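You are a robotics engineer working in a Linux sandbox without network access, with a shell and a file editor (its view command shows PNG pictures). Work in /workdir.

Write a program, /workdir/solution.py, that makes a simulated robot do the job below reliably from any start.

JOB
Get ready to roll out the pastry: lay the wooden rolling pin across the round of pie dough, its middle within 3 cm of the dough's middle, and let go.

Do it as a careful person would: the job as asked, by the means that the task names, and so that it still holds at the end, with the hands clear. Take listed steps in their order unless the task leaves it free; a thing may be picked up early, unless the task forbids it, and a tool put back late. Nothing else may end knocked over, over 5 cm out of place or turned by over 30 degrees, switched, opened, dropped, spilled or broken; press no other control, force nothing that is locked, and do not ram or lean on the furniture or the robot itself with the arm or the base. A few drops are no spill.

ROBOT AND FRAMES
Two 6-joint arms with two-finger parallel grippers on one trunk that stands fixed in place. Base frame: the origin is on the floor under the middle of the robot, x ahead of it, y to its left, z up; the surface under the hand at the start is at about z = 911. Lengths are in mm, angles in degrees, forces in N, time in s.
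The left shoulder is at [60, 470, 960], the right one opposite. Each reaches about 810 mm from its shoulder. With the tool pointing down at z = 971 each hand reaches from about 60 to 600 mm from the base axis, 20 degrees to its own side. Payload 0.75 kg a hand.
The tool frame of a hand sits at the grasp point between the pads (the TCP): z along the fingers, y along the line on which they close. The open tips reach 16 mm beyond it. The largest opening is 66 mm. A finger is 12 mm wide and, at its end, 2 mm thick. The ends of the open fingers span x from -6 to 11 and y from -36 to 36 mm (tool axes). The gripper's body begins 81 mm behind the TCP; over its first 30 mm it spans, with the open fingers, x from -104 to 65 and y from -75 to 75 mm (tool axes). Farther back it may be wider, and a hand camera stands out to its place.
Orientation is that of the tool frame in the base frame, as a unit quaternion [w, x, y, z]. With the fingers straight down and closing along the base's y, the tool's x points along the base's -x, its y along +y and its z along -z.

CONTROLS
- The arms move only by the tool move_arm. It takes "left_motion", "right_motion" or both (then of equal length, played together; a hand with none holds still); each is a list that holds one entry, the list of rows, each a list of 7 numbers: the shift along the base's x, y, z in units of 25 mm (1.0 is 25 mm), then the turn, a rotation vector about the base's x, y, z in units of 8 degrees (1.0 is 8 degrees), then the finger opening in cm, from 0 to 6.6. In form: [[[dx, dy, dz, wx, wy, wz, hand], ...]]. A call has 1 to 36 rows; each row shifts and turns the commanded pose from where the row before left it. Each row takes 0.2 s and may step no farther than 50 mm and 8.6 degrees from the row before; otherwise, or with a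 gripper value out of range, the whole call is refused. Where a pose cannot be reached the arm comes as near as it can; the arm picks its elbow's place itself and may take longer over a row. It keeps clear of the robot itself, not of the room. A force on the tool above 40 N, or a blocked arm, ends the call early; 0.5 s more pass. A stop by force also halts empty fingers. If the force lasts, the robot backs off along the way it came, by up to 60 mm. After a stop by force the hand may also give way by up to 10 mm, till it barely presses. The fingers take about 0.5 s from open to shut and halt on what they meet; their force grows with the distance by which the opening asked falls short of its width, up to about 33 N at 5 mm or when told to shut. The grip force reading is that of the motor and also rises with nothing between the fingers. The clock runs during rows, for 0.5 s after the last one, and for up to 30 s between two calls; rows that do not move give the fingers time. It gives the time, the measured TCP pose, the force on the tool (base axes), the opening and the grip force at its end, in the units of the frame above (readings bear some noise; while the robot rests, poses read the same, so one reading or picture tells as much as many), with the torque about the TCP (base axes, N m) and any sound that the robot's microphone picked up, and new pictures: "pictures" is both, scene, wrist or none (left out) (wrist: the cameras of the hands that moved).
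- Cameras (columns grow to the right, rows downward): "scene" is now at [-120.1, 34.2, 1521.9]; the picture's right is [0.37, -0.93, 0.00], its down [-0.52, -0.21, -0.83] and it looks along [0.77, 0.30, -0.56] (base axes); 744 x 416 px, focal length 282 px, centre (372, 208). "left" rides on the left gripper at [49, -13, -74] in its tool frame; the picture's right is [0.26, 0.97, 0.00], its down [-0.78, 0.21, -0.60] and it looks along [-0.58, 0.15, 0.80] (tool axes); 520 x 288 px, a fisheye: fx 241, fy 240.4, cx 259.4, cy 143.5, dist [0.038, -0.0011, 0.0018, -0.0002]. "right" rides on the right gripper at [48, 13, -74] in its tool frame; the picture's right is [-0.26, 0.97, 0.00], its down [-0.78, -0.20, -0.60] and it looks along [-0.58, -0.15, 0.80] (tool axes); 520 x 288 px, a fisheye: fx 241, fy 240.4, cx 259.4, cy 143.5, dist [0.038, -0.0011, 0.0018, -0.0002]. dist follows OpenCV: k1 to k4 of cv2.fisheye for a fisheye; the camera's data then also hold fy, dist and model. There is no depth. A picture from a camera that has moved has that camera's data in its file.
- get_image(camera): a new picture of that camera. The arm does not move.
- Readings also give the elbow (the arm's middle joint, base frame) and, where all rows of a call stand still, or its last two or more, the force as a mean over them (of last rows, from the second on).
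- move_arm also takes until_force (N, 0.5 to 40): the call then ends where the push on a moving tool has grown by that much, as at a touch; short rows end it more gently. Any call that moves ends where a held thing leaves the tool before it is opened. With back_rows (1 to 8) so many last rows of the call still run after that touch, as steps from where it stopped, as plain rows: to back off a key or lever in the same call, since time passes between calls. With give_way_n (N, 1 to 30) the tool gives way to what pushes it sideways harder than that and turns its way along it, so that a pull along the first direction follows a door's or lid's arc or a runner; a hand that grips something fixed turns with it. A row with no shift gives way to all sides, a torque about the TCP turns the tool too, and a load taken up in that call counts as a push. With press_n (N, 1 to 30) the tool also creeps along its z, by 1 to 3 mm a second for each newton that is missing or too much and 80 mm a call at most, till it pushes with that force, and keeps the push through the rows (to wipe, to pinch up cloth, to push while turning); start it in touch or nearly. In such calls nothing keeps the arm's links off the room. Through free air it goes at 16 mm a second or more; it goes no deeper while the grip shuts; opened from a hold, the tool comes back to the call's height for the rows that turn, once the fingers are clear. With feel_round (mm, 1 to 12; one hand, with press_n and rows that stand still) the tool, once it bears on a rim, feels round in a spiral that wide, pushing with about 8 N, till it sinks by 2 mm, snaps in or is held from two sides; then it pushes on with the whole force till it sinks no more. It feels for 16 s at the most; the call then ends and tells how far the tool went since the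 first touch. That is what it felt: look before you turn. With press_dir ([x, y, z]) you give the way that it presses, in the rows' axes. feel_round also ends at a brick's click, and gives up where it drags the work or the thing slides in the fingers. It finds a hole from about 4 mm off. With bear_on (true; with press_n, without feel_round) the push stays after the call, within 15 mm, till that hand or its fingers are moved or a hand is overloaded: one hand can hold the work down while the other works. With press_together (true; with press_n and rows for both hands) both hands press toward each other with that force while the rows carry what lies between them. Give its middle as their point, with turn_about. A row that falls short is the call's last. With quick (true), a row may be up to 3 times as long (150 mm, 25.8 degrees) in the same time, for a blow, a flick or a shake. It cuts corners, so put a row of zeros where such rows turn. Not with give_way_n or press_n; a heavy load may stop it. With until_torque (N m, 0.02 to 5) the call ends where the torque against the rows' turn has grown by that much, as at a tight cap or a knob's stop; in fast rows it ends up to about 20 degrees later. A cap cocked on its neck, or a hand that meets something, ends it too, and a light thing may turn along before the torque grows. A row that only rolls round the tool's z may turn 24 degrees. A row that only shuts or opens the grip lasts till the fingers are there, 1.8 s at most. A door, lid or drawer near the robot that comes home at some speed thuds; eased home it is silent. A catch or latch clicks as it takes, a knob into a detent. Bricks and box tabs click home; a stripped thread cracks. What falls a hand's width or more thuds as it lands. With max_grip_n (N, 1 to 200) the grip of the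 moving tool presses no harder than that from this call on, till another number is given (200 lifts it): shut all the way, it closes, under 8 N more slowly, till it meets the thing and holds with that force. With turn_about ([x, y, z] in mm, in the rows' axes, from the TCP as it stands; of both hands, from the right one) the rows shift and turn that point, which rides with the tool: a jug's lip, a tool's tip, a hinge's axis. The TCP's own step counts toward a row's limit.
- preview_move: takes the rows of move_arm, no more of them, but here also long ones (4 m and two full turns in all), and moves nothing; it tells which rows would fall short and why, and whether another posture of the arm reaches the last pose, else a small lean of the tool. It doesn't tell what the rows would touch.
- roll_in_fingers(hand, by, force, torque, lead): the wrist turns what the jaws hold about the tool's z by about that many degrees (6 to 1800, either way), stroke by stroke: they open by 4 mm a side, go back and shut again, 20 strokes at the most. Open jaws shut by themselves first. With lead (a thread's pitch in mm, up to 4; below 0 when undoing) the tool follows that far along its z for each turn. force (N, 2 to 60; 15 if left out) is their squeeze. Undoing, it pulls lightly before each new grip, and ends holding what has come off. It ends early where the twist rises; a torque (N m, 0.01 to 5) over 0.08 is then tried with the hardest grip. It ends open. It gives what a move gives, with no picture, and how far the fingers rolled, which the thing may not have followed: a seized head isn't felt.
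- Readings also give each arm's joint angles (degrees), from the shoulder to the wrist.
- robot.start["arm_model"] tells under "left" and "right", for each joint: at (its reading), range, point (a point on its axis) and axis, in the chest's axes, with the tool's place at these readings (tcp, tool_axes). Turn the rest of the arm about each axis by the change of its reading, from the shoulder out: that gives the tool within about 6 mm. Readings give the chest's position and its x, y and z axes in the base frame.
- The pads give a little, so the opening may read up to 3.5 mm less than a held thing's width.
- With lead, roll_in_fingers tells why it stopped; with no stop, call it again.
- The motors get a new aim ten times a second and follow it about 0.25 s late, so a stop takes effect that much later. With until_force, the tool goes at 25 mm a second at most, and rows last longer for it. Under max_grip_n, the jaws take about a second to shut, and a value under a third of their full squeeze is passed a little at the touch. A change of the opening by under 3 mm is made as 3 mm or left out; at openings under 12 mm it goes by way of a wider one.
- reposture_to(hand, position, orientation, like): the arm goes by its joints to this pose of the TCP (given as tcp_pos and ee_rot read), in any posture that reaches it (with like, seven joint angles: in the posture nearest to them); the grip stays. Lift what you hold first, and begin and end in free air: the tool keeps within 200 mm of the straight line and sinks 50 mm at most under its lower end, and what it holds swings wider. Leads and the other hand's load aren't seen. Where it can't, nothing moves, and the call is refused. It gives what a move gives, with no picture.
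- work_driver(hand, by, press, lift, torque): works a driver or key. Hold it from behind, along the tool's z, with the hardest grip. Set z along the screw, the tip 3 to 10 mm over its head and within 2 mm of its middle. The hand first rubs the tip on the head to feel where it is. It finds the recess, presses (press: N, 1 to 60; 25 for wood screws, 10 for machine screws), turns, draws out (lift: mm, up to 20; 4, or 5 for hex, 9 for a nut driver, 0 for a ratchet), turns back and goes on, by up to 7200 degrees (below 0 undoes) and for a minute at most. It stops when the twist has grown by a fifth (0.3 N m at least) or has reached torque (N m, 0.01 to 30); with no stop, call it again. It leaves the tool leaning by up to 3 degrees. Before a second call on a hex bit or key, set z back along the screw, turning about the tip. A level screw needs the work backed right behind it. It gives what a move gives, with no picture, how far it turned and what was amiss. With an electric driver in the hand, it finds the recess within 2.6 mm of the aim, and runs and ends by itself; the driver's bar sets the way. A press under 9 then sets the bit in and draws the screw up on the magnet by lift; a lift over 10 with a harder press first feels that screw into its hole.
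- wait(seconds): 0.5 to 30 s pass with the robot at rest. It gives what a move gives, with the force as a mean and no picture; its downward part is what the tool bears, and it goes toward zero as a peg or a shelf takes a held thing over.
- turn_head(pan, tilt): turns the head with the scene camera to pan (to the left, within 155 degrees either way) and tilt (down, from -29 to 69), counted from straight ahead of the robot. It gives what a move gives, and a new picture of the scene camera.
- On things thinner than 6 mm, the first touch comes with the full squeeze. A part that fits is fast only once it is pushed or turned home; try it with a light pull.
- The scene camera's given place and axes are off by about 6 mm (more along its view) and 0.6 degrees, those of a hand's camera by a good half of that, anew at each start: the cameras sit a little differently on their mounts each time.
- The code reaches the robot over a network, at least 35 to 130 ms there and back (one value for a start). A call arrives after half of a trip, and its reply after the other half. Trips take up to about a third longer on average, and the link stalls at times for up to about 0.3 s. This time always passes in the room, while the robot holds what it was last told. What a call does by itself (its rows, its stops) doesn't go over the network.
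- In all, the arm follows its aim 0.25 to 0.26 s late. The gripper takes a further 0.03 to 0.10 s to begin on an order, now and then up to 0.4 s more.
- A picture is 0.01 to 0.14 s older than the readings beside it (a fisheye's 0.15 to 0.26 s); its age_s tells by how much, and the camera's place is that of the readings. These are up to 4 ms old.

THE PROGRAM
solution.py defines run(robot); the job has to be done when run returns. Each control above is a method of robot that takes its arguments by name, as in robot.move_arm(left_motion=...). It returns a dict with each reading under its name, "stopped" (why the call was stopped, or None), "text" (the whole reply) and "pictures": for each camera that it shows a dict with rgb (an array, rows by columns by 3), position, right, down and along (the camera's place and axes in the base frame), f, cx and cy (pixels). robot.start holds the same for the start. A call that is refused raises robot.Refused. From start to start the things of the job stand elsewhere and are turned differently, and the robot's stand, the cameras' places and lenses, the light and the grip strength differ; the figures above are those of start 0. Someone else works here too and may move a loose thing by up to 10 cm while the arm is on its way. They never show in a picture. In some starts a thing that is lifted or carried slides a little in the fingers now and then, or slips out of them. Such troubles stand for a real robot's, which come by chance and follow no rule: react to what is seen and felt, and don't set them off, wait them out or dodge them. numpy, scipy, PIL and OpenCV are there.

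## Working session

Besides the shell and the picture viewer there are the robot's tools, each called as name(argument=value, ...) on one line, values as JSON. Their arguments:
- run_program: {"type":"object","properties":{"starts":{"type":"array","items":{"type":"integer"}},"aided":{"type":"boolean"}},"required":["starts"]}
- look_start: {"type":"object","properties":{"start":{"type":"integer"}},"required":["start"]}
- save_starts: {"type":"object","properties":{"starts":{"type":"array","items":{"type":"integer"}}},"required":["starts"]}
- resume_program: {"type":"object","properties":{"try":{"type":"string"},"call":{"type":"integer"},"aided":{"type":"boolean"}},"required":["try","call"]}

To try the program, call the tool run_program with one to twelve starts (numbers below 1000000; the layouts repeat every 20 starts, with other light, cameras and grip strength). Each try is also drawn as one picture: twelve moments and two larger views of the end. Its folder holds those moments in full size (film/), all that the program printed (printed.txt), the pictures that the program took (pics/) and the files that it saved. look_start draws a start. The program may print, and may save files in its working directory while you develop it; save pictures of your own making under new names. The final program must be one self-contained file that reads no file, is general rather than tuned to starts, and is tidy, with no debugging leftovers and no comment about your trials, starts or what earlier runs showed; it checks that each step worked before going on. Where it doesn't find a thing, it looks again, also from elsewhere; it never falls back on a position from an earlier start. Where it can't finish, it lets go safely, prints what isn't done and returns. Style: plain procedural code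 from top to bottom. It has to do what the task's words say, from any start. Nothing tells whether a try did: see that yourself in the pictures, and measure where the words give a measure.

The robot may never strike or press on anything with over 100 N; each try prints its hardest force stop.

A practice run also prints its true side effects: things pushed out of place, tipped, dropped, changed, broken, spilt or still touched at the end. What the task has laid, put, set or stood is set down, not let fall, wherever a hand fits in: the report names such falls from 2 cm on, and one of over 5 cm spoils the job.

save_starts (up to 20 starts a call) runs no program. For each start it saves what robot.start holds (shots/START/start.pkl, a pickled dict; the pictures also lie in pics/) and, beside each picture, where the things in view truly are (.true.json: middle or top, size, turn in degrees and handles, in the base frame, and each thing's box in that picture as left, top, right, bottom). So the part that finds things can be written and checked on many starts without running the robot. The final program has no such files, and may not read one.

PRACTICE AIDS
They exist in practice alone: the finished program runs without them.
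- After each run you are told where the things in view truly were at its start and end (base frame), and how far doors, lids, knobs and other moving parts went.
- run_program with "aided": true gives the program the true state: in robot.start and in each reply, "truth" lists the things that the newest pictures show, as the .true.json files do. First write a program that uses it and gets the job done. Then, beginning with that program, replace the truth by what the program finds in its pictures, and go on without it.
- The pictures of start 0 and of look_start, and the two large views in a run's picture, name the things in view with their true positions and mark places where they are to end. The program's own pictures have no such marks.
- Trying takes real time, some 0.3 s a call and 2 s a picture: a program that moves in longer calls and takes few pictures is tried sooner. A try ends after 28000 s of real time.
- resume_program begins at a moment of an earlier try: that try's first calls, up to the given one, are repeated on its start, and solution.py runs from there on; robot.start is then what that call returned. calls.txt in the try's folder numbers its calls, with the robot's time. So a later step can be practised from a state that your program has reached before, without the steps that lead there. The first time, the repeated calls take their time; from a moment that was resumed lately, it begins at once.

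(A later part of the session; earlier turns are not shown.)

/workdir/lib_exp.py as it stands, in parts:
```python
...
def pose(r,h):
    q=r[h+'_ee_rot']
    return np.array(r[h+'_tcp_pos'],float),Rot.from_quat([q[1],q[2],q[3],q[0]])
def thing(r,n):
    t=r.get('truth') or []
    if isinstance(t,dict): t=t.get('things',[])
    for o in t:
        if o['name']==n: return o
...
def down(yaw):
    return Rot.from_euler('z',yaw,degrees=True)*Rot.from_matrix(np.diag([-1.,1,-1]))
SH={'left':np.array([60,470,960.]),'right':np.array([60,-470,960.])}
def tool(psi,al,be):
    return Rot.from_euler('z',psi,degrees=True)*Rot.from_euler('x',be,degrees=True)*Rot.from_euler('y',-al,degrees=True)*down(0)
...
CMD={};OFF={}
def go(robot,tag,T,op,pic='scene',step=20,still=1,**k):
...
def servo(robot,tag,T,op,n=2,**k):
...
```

```bash
cd /workdir; for d in runs/*_start14 runs/*_start1; do echo $d; done; cut -c1-230 $(ls -d runs/*_start14|tail -1)/printed.txt | sed 's/  */ /g' | tail -n +13| head -66; echo; cut -c1-230 $(ls -d runs/*_start1|tail -1)/printed.txt | sed 's/  */ /g' | tail -n +10 | head -30
```

```text
runs/003_start14
runs/004_start14
runs/004_start1
down left err [-0.1 -0.3 1.7] [-0.2 0.3 -0.1] off [ 0.2 -1.5 -5. 0.2 -0.8 0.1] reach 452 p [397.9 151.1 936.5] F [2.6, -0.9, 6.7] M [0.29, 0.29, -0.15] 66.0 0.0 None
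down right err [-0.9 -0.4 1.1] [ 0.1 0.2 -0.3] off [-0.2 2.9 -4.2 -0.3 -0.8 0. ] reach 421 p [ 397.1 -231.4 936. ] F [2.5, -0.3, 6.2] M [-0.25, 0.34, 0.12] 66.0 0.0 None
 pin [398.0, -40.0, 931.0] -90.0 0 [910.0, 951.0] dough [674.0, -56.0, 918.0]
down+ left err [-0.1 -0.5 -0.4] [-0.1 0.4 -0.2] off [ 0.3 -1.3 -6.4 0.4 -1.1 0.2] reach 452 p [397.9 150.9 934.4] F [2.0, -1.9, 7.4] M [0.29, 0.32, -0.14] 66.0 0.1 None
down+ right err [-1.1 -0.1 -0.5] [-0.1 0.3 -0. ] off [ 0.5 3.1 -5.1 -0.4 -1. 0.3] reach 421 p [ 396.9 -231.1 934.4] F [-1.0, -2.3, 4.4] M [-0.07, 0.44, 0.03] 66.0 0.2 None
 pin [398.0, -40.0, 931.0] -90.0 0 [910.0, 951.0] dough [674.0, -56.0, 918.0]
shut left err [ 1.1 -0.1 -0.7] [-0.3 -0.1 -0.1] off [ 0.3 -1.3 -6.4 0.4 -1.1 0.2] reach 451 p [399.1 151.3 934.1] F [2.2, 0.0, 4.6] M [-0.17, -0.15, -0.01] 33.3 19.5 None
shut right err [-1. 0. -0.7] [-0.1 0. 0.3] off [ 0.5 3.1 -5.1 -0.4 -1. 0.3] reach 421 p [ 397. -231. 934.2] F [-2.0, -4.5, 6.4] M [-0.05, 0.44, 0.17] 35.7 20.2 None
 pin [398.0, -40.0, 931.0] -90.0 0 [910.0, 951.0] dough [674.0, -56.0, 918.0]
lift left err [ -3.2 0.3 -25.7] [ 1.8 2.6 -0.4] off [ 0.3 -1.3 -6.4 0.4 -1.1 0.2] reach 466 p [394.8 151.7 954.1] F [-0.2, -0.2, -11.8] M [-0.3, -0.44, 0.14] 33.3 20.4 None
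lift right err [ -3.1 1.4 -21.6] [-1.5 2.4 0.6] off [ 0.5 3.1 -5.1 -0.4 -1. 0.3] reach 439 p [ 394.9 -229.6 958.3] F [0.7, 2.0, -12.0] M [0.2, -0.26, -0.03] 35.4 20.0 None
 pin [395.0, -39.0, 953.0] -90.0 2 [929.0, 977.0] dough [674.0, -56.0, 918.0]
lift+ left err [-1.1 0.2 -6.2] [ 0.4 0.8 -0.1] off [ 2.9 -1.6 14.1 -1. -3.1 0.5] reach 468 p [396.9 151.6 973.6] F [0.2, -1.8, -11.4] M [0.09, 0.01, 0.02] 33.3 20.2 None
lift+ right err [ 0. 0.8 -4.2] [-0.2 0.6 0.6] off [ 3. 2. 12.2 0.8 -2.8 -0.2] reach 442 p [ 398. -230.2 975.7] F [0.3, 3.1, -10.9] M [0.05, -0.39, 0.05] 35.4 19.9 None
 pin [397.0, -39.0, 971.0] -90.0 1 [949.0, 993.0] dough [674.0, -56.0, 918.0]
lift+ left err [ 1.1 -0.4 -0.5] [ 0.2 0. -0.3] off [ 3.8 -1.8 19.1 -1.4 -3.8 0.5] reach 471 p [399.1 151. 979.3] F [5.8, -4.1, -8.8] M [0.04, 0.2, -0.18] 33.3 20.0 None
lift+ right err [0.3 0. 0.6] [-0. -0.1 0.5] off [ 3. 1.3 15.5 0.9 -3.3 -0.8] reach 442 p [ 398.3 -231. 980.5] F [5.4, 4.3, -8.7] M [0.13, -0.13, 0.18] 35.4 19.8 None
 pin [399.0, -40.0, 976.0] -90.0 0 [954.0, 998.0] dough [674.0, -56.0, 918.0]
carry left err [ 0.3 0.1 13.6] [-1.2 -1.5 0. ] off [ 3.8 -1.8 19.1 -1.4 -3.8 0.5] reach 517 p [495.3 146.1 993.3] F [-19.6, 11.6, -8.0] M [-0.18, 0.03, 0.07] 33.3 20.5 None
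carry right err [-2.1 -2.1 12.9] [ 0.7 -1.1 0.1] off [ 3. 1.3 15.5 0.9 -3.3 -0.8] reach 473 p [ 479.7 -238.3 992.7] F [-14.5, -7.2, -4.2] M [-0.12, 0.31, 0.04] 35.4 20.1 None
 pin [487.0, -47.0, 989.0] -92.0 12 [964.0, 1014.0] dough [674.0, -56.0, 918.0]
carry+ left err [1.7 0.5 4.8] [-0.4 -0.6 0.1] off [ 3.5 -1.9 8.2 -0.4 -2.6 0.5] reach 518 p [496.7 146.5 984.5] F [-19.7, 12.7, -8.0] M [-0.32, -0.44, 0.17] 33.3 19.8 None
carry+ right err [-0.1 -1.5 2.4] [ 0.3 -0.4 -0.1] off [ 4.6 3. 5.2 0.4 -2.4 -0.8] reach 473 p [ 481.7 -237.7 982.2] F [-11.3, -6.4, -2.1] M [-0.18, 0.54, 0.21] 35.4 20.1 None
 pin [489.0, -46.0, 979.0] -92.0 11 [953.0, 1005.0] dough [674.0, -56.0, 918.0]
carry left err [1.8 2.3 1.6] [ 0.2 -0.1 0.4] off [ 3.5 -1.9 8.2 -0.4 -2.6 0.5] reach 568 p [593.8 142.7 981.1] F [-28.1, 16.1, -9.1] M [-0.32, -0.26, 0.06] 33.3 19.7 None
carry right err [-0.2 -2. -0.5] [ 0. 0.1 -0.2] off [ 4.6 3. 5.2 0.4 -2.4 -0.8] reach 507 p [ 565.3 -243. 979.1] F [-17.4, -9.1, -3.4] M [-0.14, 0.45, 0.06] 35.4 19.8 None
 pin [580.0, -52.0, 976.0] -94.0 21 [947.0, 1004.0] dough [674.0, -56.0, 918.0]
carry+ left err [2.2 2.6 2. ] [-0.3 -0.1 0.2] off [ 2.1 -3.7 6.9 -0.6 -2.5 0.2] reach 568 p [594.2 143. 981.5] F [-18.3, 10.0, -5.4] M [0.08, -0.16, 0.2] 33.3 20.3 None
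carry+ right err [ 0.5 -1.8 -0.1] [-0. -0.1 -0.2] off [ 4.8 4.6 5.5 0.4 -2.5 -0.7] reach 507 p [ 566. -242.8 979.5] F [-14.4, -6.8, -2.3] M [-0.24, 0.65, 0.17] 35.4 19.9 None
 pin [580.0, -52.0, 976.0] -94.0 21 [947.0, 1004.0] dough [674.0, -56.0, 918.0]
carry left err [-25.6 5.9 -0.4] [0.1 3.3 1.1] off [ 2.1 -3.7 6.9 -0.6 -2.5 0.2] reach 606 p [666.4 140.4 978.8] F [-6.9, 5.8, 0.8] M [-0.21, -0.07, 0.21] 33.3 19.7 None
carry right err [-19.9 2.7 -2.8] [-0.1 2.7 1. ] off [ 4.8 4.6 5.5 0.4 -2.5 -0.7] reach 538 p [ 632. -243.1 976.4] F [-22.5, -9.9, -5.3] M [-0.16, 0.39, 0.22] 35.4 20.0 None
 pin [647.0, -52.0, 972.0] -94.0 29 [943.0, 1000.0] dough [674.0, -56.0, 918.0]
carry+ left err [-25.5 6.3 -8.6] [0.4 4. 1.2] off [22.5 -8.4 7.2 -0.7 -5.1 -0.7] reach 606 p [666.5 140.8 970.6] F [-0.7, 2.6, 1.1] M [0.27, 0.57, 0.08] 33.3 20.4 None
carry+ right err [-12.2 1.7 -1.8] [-0.6 1.5 0.9] off [20.7 2.5 7.8 0.4 -4.6 -1.4] reach 541 p [ 639.7 -244.1 977.4] F [-21.4, -8.9, -4.8] M [-0.24, 0.33, 0.13] 35.4 20.0 None
 pin [652.0, -52.0, 973.0] -93.0 30 [944.0, 1002.0] dough [674.0, -56.0, 918.0]
low left err [-28.3 1.7 -19.2] [0.3 5.2 1.3] off [22.5 -8.4 7.2 -0.7 -5.1 -0.7] reach 604 p [663.7 136.2 956. ] F [-10.8, 6.3, -7.8] M [-0.19, -0.09, 0.37] 33.6 20.6 None
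low right err [-10.4 3.6 -0.2] [-0.1 1.4 0.7] off [20.7 2.5 7.8 0.4 -4.6 -1.4] reach 542 p [ 641.5 -242.2 975. ] F [-8.6, -3.6, -0.3] M [-0.19, 0.3, 0.08] 35.7 20.2 None
 pin [652.0, -50.0, 960.0] -92.0 28 [919.0, 1001.0] dough [674.0, -56.0, 918.0]
low left err [-24.8 4.6 -26.2] [0.1 5.5 1.9] off [22.5 -8.4 7.2 -0.7 -5.1 -0.7] reach 603 p [667.2 139.1 945. ] F [32.8, -13.9, 0.6] M [-0.08, 0.25, 0.41] 33.3 20.3 None
low right err [-9.6 4. 2.1] [0. 1.2 0.6] off [20.7 2.5 7.8 0.4 -4.6 -1.4] reach 541 p [ 642.3 -241.8 973.3] F [1.0, 0.4, 3.3] M [-0.31, 0.62, 0.17] 35.4 19.9 None
 pin [654.0, -50.0, 954.0] -93.0 27 [908.0, 1001.0] dough [674.0, -56.0, 918.0]
low left err [-24. 7.1 -24.4] [0. 5.4 2.3] off [22.5 -8.4 7.2 -0.7 -5.1 -0.7] reach 602 p [668. 141.6 942.8] F [34.7, -14.5, 2.4] M [0.1, 0.49, 0.4] 33.3 19.7 None
low right err [-8.9 3.7 3.9] [0.1 0.9 0.5] off [20.7 2.5 7.8 0.4 -4.6 -1.4] reach 540 p [ 643. -242.1 971.1] F [2.3, 1.2, 4.2] M [-0.18, 0.47, 0.07] 35.4 20.0 None
 pin [655.0, -50.0, 952.0] -93.0 27 [906.0, 998.0] dough [674.0, -56.0, 918.0]
low left err [-23.8 8. -20.8] [0.1 5. 2.1] off [22.5 -8.4 7.2 -0.7 -5.1 -0.7] reach 601 p [668.2 142.5 942.4] F [36.5, -14.8, 4.4] M [0.22, 0.66, 0.31] 33.3 19.8 None
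low right err [-9.2 3.2 3.4] [0.2 0.8 0.3] off [20.7 2.5 7.8 0.4 -4.6 -1.4] reach 538 p [ 642.7 -242.6 966.6] F [2.6, 1.0, 5.1] M [-0.23, 0.3, 0.0] 35.4 19.8 None
 pin [655.0, -51.0, 950.0] -93.0 28 [907.0, 994.0] dough [674.0, -56.0, 918.0]
low left err [-23.9 8. -16.9] [0. 4.7 2. ] off [22.5 -8.4 7.2 -0.7 -5.1 -0.7] reach 600 p [668.1 142.5 942.3] F [35.6, -14.2, 5.5] M [0.32, 0.66, 0.33] 33.3 19.7 None
low right err [-9.3 2.8 4.6] [0.2 0.8 0.3] off [20.7 2.5 7.8 0.4 -4.6 -1.4] reach 537 p [ 642.6 -243. 963.8] F [2.2, 1.0, 4.6] M [-0.23, 0.28, 0.03] 35.4 20.1 None
 pin [654.0, -51.0, 949.0] -93.0 28 [907.0, 991.0] dough [674.0, -56.0, 918.0]
low left err [-24. 7.9 -12.9] [-0. 4.4 1.9] off [22.5 -8.4 7.2 -0.7 -5.1 -0.7] reach 599 p [668. 142.4 942.3] F [34.6, -14.1, 7.6] M [0.37, 0.64, 0.33] 33.3 19.8 None
low right err [-9. 2.4 5.7] [0.2 0.5 0.4] off [20.7 2.5 7.8 0.4 -4.6 -1.4] reach 535 p [ 642.9 -243.4 960.9] F [-0.6, -1.2, 4.4] M [-0.13, 0.26, 0.01] 35.4 19.7 None
 pin [655.0, -52.0, 947.0] -93.0 29 [907.0, 987.0] dough [674.0, -56.0, 918.0]
low left err [-23.9 7.9 -9. ] [-0.1 4. 1.8] off [22.5 -8.4 7.2 -0.7 -5.1 -0.7] reach 598 p [668.1 142.4 942.2] F [34.0, -12.9, 9.6] M [0.38, 0.63, 0.27] 33.3 20.0 None
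low right err [-8.3 2.2 6.9] [0.4 0.5 0.3] off [20.7 2.5 7.8 0.4 -4.6 -1.4] reach 534 p [ 643.6 -243.6 958.1] F [2.1, 0.3, 4.8] M [-0.16, 0.27, 0.0] 35.4 20.5 None
 pin [655.0, -52.0, 946.0] -93.0 29 [908.0, 984.0] dough [674.0, -56.0, 918.0]
low left err [-23.5 7.6 -5. ] [-0.3 3.7 1.8] off [22.5 -8.4 7.2 -0.7 -5.1 -0.7] reach 597 p [668.5 142.1 942.2] F [31.5, -11.9, 9.8] M [0.36, 0.65, 0.26] 33.3 20.0 None
low right err [-7.7 1.9 8.6] [0.3 0.3 0.3] off [20.7 2.5 7.8 0.4 -4.6 -1.4] reach 534 p [ 644.2 -243.9 955.8] F [2.0, 0.1, 6.3] M [-0.18, 0.34, 0.02] 35.4 20.0 None
 pin [655.0, -52.0, 945.0] -93.0 29 [908.0, 982.0] dough [674.0, -56.0, 918.0]
low left err [-23.6 7.8 -1. ] [-0.5 3.3 1.9] off [22.5 -8.4 7.2 -0.7 -5.1 -0.7] reach 595 p [668.4 142.3 942.2] F [31.2, -11.7, 10.8] M [0.4, 0.65, 0.25] 33.3 19.9 None
low right err [-7.2 1.6 10.5] [0.4 0.1 0.2] off [20.7 2.5 7.8 0.4 -4.6 -1.4] reach 533 p [ 644.7 -244.2 953.7] F [1.7, -0.1, 7.1] M [-0.13, 0.29, -0.03] 35.4 20.1 None
 pin [655.0, -52.0, 944.0] -93.0 30 [908.0, 979.0] dough [674.0, -56.0, 918.0]
low left err [-23.3 7.7 3.2] [-0.5 2.8 1.7] off [22.5 -8.4 7.2 -0.7 -5.1 -0.7] reach 594 p [668.7 142.2 942.4] F [14.0, -3.5, 7.8] M [0.26, 0.34, 0.29] 33.3 20.0 None
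low right err [-7.4 1.3 11.1] [ 0.7 -0.1 0. ] off [20.7 2.5 7.8 0.4 -4.6 -1.4] reach 530 p [ 644.5 -244.5 950.3] F [3.8, 0.2, 7.6] M [-0.11, 0.35, -0.03] 35.4 19.8 None
 pin [656.0, -53.0, 942.0] -93.0 30 [909.0, 976.0] dough [674.0, -56.0, 918.0]

down right err [-0.7 -0.6 1.4] [-0.1 0.3 0.3] off [ 0. 2.6 -4.2 -0.1 -0.9 -0.1] reach 499 p [390.3 -48.3 936. ] F [2.7, 2.2, 6.3] M [-0.39, 0.22, 0.16] 65.9 0.0 None
 pin [391.0, -6.0, 931.0] -90.0 0 [910.0, 951.0] dough [669.0, -50.0, 918.0]
down+ right err [-0.7 0.3 -2. ] [-0.2 0.5 0.2] off [ 0.6 3.1 -5.3 -0.1 -1.2 -0.3] reach 499 p [390.3 -47.4 932.6] F [-2.9, -3.4, 4.2] M [-0.2, 0.28, 0.14] 65.9 0.1 None
 pin [391.0, -6.0, 931.0] -90.0 0 [910.0, 951.0] dough [669.0, -50.0, 918.0]
shut right err [-0.6 0.3 -2.1] [-0.3 0.5 0.2] off [ 0.6 3.1 -5.3 -0.1 -1.2 -0.3] reach 499 p [390.4 -47.4 932.5] F [-4.4, -5.0, 2.6] M [0.03, -0.02, -0.01] 40.6 32.8 None
 pin [390.0, -6.0, 931.0] -90.0 1 [910.0, 951.0] dough [669.0, -50.0, 918.0]
lift right err [ -1.6 -1. -28.5] [-2.2 2. 0.1] off [ 0.6 3.1 -5.3 -0.1 -1.2 -0.3] reach 511 p [389.4 -48.7 951.1] F [-3.3, -4.1, -11.7] M [0.24, -0.26, -0.14] 40.6 33.3 None
 pin [389.0, -8.0, 946.0] -90.0 5 [905.0, 987.0] dough [669.0, -50.0, 918.0]
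lift+ right err [ 0.1 1.1 -11.9] [-1.1 0.7 0.3] off [ 1.8 3.9 17.5 1.7 -2.8 -0.4] reach 515 p [391.1 -46.6 967.7] F [-0.4, 1.1, -14.5] M [0.28, -0.19, -0.13] 40.6 32.9 None
 pin [391.0, -6.0, 961.0] -90.0 8 [905.0, 1016.0] dough [669.0, -50.0, 918.0]
lift+ right err [ 0.2 0.9 -0.3] [-0.2 -0. 0.2] off [ 1.8 3. 27. 2.5 -3.3 -0.7] reach 515 p [391.2 -46.8 979.3] F [7.3, 7.0, -6.8] M [-0.19, -0.05, 0.12] 40.6 33.7 None
 pin [391.0, -7.0, 971.0] -90.0 11 [905.0, 1037.0] dough [669.0, -50.0, 918.0]
carry right err [-5. -0.3 18.6] [ 1.4 -0.5 0.3] off [ 1.8 3. 27. 2.5 -3.3 -0.7] reach 529 p [472.6 -62.2 998.1] F [-16.2, -13.9, -6.2] M [-0.3, 0.45, 0.17] 40.6 33.3 None
 pin [480.0, -24.0, 986.0] -99.0 21 [901.0, 1071.0] dough [669.0, -50.0, 918.0]
carry+ right err [1. 0.4 6.4] [ 0.6 -0.7 -0. ] off [ 5.8 3.2 12.2 1.4 -2.9 -0.9] reach 530 p [478.6 -61.5 985.9] F [-12.9, -11.1, -4.5] M [-0.14, 0.31, 0.11] 40.6 33.2 None
 pin [486.0, -23.0, 975.0] -98.0 20 [901.0, 1050.0] dough [669.0, -50.0, 918.0]
carry right err [0.6 1.8 1.4] [ 0.2 -0.1 -0. ] off [ 5.8 3.2 12.2 1.4 -2.9 -0.9] reach 556 p [564.9 -73.7 980.6] F [-10.9, -8.1, -3.6] M [-0.39, 0.49, 0.03] 40.6 32.9 None
 pin [578.0, -38.0, 970.0] -106.0 31 [898.0, 1041.0] dough [669.0, -50.0, 918.0]
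carry+ right err [1.1 1.9 1.9] [ 0.3 -0.5 -0. ] off [ 5.3 1.8 11.1 1.3 -2.8 -0.9] reach 555 p [565.4 -73.6 981.1] F [1.9, 3.1, 1.2] M [-0.37, 0.47, 0.02] 40.6 33.2 None
 pin [579.0, -38.0, 970.0] -106.0 31 [898.0, 1042.0] dough [669.0, -50.0, 918.0]
carry right err [-1.2 0.1 -4.4] [0.1 0.3 0.1] off [ 5.3 1.8 11.1 1.3 -2.8 -0.9] reach 587 p [652.7 -88.8 974.4] F [-26.1, -19.0, -6.5] M [-0.27, 0.51, -0.07] 40.6 32.6 None
 pin [672.0, -57.0, 963.0] -114.0 43 [897.0, 1030.0] dough [669.0, -50.0, 918.0]
carry+ right err [2.1 1. 0.1] [ 0.3 -0.1 -0. ] off [ 6.3 1.7 14.6 1.2 -3. -1. ] reach 591 p [656. -87.9 978.9] F [-29.3, -22.0, -9.4] M [0.06, -0.35, 0.06] 40.6 32.8 None
 pin [676.0, -56.0, 967.0] -115.0 44 [897.0, 1038.0] dough [669.0, -50.0, 918.0]
low right err [2.8 0.9 3.1] [ 0.5 -0.3 -0.1] off [ 6.3 1.7 14.6 1.2 -3. -1. ] reach 590 p [656.7 -88. 977.9] F [6.3, 6.3, 3.8] M [-0.29, 0.5, -0.13] 40.6 33.2 None
 pin [677.0, -56.0, 966.0] -115.0 44 [897.0, 1036.0] dough [669.0, -50.0, 918.0]
low right err [3.5 1.2 3.3] [ 0.9 -0.3 -0.4] off [ 6.3 1.7 14.6 1.2 -3. -1. ] reach 589 p [657.4 -87.7 974.1] F [6.3, 5.1, 2.4] M [-0.05, 0.33, -0.04] 40.6 32.4 None
 pin [678.0, -56.0, 963.0] -115.0 44 [897.0, 1029.0] dough [669.0, -50.0, 918.0]
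low right err [ 4. -0.7 1.6] [ 1. -0.2 -0.9] off [ 6.3 1.7 14.6 1.2 -3. -1. ] reach 588 p [657.9 -89.6 968.4] F [12.3, 8.4, 3.5] M [-0.03, 0.33, -0.27] 40.6 33.0 None
 pin [678.0, -58.0, 958.0] -115.0 44 [897.0, 1019.0] dough [669.0, -50.0, 918.0]
```

```bash
cd /workdir; cat lib_exp.py > solution.py; cat >> solution.py <<'E'
import builtins
def run(robot):
    global print
    print=lambda *a:None
    r=robot.start
    for h in SH: CMD[h]=pose(r,h)
    go(robot,'park',{'left':(np.array([300,470,1158.]),down(0)),'right':(np.array([300,-470,1158.]),down(0))},66,step=45,pic='none')
    r=robot.turn_head(pan=3,tilt=45)
    for s in (0,-8,-14,-20,-28,14):
        pin=np.array(thing(r,'rolling pin')['centre']);psi=thing(r,'rolling pin')['yaw']%180
        G={'right':(s,0,10)}
        OFF.clear()
        def T(c,psi,be,back=2,up=0):
            out={}
            for h,(s,flip,al) in G.items():
                R=tool(psi+180*flip,al,-be if flip else be)
                out[h]=(np.array(c,float)+s*np.array([np.cos(np.radians(psi)),np.sin(np.radians(psi)),0])-back*R.as_matrix()[:,2]+[0,0,up],R)
            return out
        go(robot,'above',T(pin,psi,0,up=80),66,step=40,pic='none')
        servo(robot,'down',T(pin,psi,0),66,n=1,step=10,pic='none')
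        r=go(robot,'shut',T(pin,psi,0),0,still=4)
        builtins.print(s,'grip',r['right_tcp_pos'],r['right_opening'],r['right_gripper_force'],thing(r,'rolling pin')['centre'])
        r=servo(robot,'lift',T(pin,psi,0,up=45),0,step=10)
        builtins.print('   lifted',r['right_tcp_pos'],thing(r,'rolling pin')['centre'],thing(r,'rolling pin')['foot_top_z'])
        r=go(robot,'lift',T(pin,psi,0,up=45),0,still=30)
        builtins.print('   later',thing(r,'rolling pin')['centre'],thing(r,'rolling pin')['foot_top_z'])
        OFF.clear()
        go(robot,'down',T(pin,psi,0,up=3),0,step=6,pic='none')
        go(robot,'down',T(pin,psi,0,up=0),66,still=3,pic='none')
        r=go(robot,'above',T(pin,psi,0,up=80),66,step=20)
        builtins.print('   put',thing(r,'rolling pin')['centre'])
        robot.wait(seconds=3)
        r=robot.get_image(camera='scene')
        builtins.print('   put',thing(r,'rolling pin')['centre'])
    builtins.print(r.keys(),r['text'])
E
```

```text
(no output)
```

run_program(starts=[14], aided=true)

```text
start 14: the program ran to its end; ended at 165 s after 80 calls; force stops 0; side effects: none; picture: runs/005_start14/film.png
truly, at the start (base frame, mm): rolling pin middle [398.0, -40.0, 931.0], turned -90.0 degrees; pie dough middle [674.0, -56.0, 918.0]; cherry pie middle [485.0, 387.0, 939.0], turned -90.0 degrees; white pie dish middle [485.0, 387.0, 932.0], turned -90.0 degrees; baking unit top drawer middle [531.0, 90.0, 744.0], slid to 0.0 (shut 0.0, open 420.0)
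truly, at the end (base frame, mm): rolling pin middle [389.0, -52.0, 931.0], turned -90.0 degrees; pie dough middle [674.0, -56.0, 918.0]; cherry pie middle [485.0, 387.0, 939.0], turned -90.0 degrees; white pie dish middle [485.0, 387.0, 932.0], turned -90.0 degrees; baking unit top drawer middle [531.0, 90.0, 744.0], slid to 0.0 (shut 0.0, open 420.0); pastry strip middle [386.0, 714.0, 916.0]; pastry strip middle [433.0, 713.0, 916.0]; pastry strip middle [478.0, 717.0, 916.0]; pastry strip middle [526.0, 714.0, 916.0]; baking sheet middle [550.0, 715.0, 919.0], turned 0.0 degrees; pastry strip middle [574.0, 710.0, 916.0]
truly, parts that move: baking unit top drawer slides from 0 (shut) to 420 (open) mm: 0 at the start, 0 to 0 on the way, 0 at the end; front left hob knob turns from 0 (shut) to 180 (open) degrees: 0 at the start, 0 to 0 on the way, 0 at the end; back left hob knob turns from 0 (shut) to 180 (open) degrees: 0 at the start, 0 to 0 on the way, 0 at the end; oven mode dial turns from 0 (shut) to 270 (open) degrees: 0 at the start, 0 to 0 on the way, 0 at the end; back right hob knob turns from 0 (shut) to 180 (open) degrees: 0 at the start, 0 to 0 on the way, 0 at the end
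0 grip [397.3, -41.2, 930.0] 38.4 19.9 [399.0, -40.0, 931.0]
   lifted [397.9, -40.5, 970.0] [399.0, -39.0, 971.0] [948.0, 994.0]
   later [399.0, -39.0, 971.0] [948.0, 994.0]
   put [397.0, -43.0, 931.0]
   put [397.0, -43.0, 931.0]
-8 grip [396.9, -52.8, 928.4] 37.8 20.2 [398.0, -43.0, 931.0]
   lifted [397.3, -50.4, 969.8] [399.0, -41.0, 972.0] [948.0, 995.0]
   later [399.0, -41.0, 972.0] [948.0, 996.0]
   put [396.0, -45.0, 931.0]
   put [396.0, -45.0, 931.0]
-14 grip [397.4, -60.7, 927.7] 37.5 19.5 [399.0, -45.0, 931.0]
   lifted [398.2, -58.5, 975.0] [400.0, -43.0, 975.0] [903.0, 1047.0]
   later [400.0, -43.0, 975.0] [903.0, 1047.0]
   put [394.0, -47.0, 931.0]
   put [394.0, -47.0, 931.0]
-20 grip [393.8, -69.7, 928.4] 37.8 20.1 [395.0, -47.0, 931.0]
   lifted [394.7, -66.5, 974.9] [396.0, -44.0, 973.0] [903.0, 1043.0]
   later [396.0, -45.0, 973.0] [903.0, 1044.0]
   put [392.0, -49.0, 931.0]
   put [392.0, -49.0, 931.0]
-28 grip [392.4, -79.8, 928.8] 37.8 20.0 [393.0, -49.0, 931.0]
   lifted [392.5, -77.4, 975.5] [394.0, -46.0, 972.0] [902.0, 1042.0]
   later [394.0, -46.0, 972.0] [902.0, 1042.0]
   put [390.0, -50.0, 931.0]
   put [390.0, -50.0, 931.0]
14 grip [389.3, -37.3, 932.3] 39.6 19.8 [391.0, -50.0, 931.0]
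   lifted [390.2, -35.1, 971.2] [392.0, -49.0, 969.0] [934.0, 1003.0]
   later [392.0, -49.0, 969.0] [933.0, 1004.0]
   put [389.0, -52.0, 931.0]
   put [389.0, -52.0, 931.0]
dict_keys(['stopped', 'text', 'taken', 'truth', 'pictures']) taken
```

```bash
cd /workdir; cat lib_exp.py > solution.py; cat >> solution.py <<'E'
def run(robot):
    global print
    print=lambda *a:None
    r=robot.start;log=[]
    for h in SH: CMD[h]=pose(r,h)
    go(robot,'park',{'left':(np.array([300,470,1158.]),down(0)),'right':(np.array([300,-470,1158.]),down(0))},66,step=45,pic='none')
    r=robot.turn_head(pan=6,tilt=45);log.append(('park',r))
    pin=np.array(thing(r,'rolling pin')['centre']);psi=thing(r,'rolling pin')['yaw']%180
    al=[0,15,28][int(pin[0])%3]
    G={'left':(170,1,al),'right':(-170,0,al)}
    def T(c,psi,be,back=5,up=0):
        out={}
        for h,(s,flip,al) in G.items():
            R=tool(psi+180*flip,al,-be if flip else be)
            out[h]=(np.array(c,float)+s*np.array([np.cos(np.radians(psi)),np.sin(np.radians(psi)),0])-back*R.as_matrix()[:,2]+[0,0,up],R)
        return out
    r=go(robot,'above',T(pin,psi,0,up=140),66,step=40);log.append(('high',r))
    pin=np.array(thing(r,'rolling pin')['centre']);psi=thing(r,'rolling pin')['yaw']%180
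    go(robot,'above',T(pin,psi,0,up=100),66,step=40,pic='none')
    r=go(robot,'above',T(pin,psi,0,up=50),66,step=20,pic='both',still=2);log.append(('hover',r))
    pickle.dump([(t,dict(x)) for t,x in log],open('log.pkl','wb'))
E
```

```text
(no output)
```

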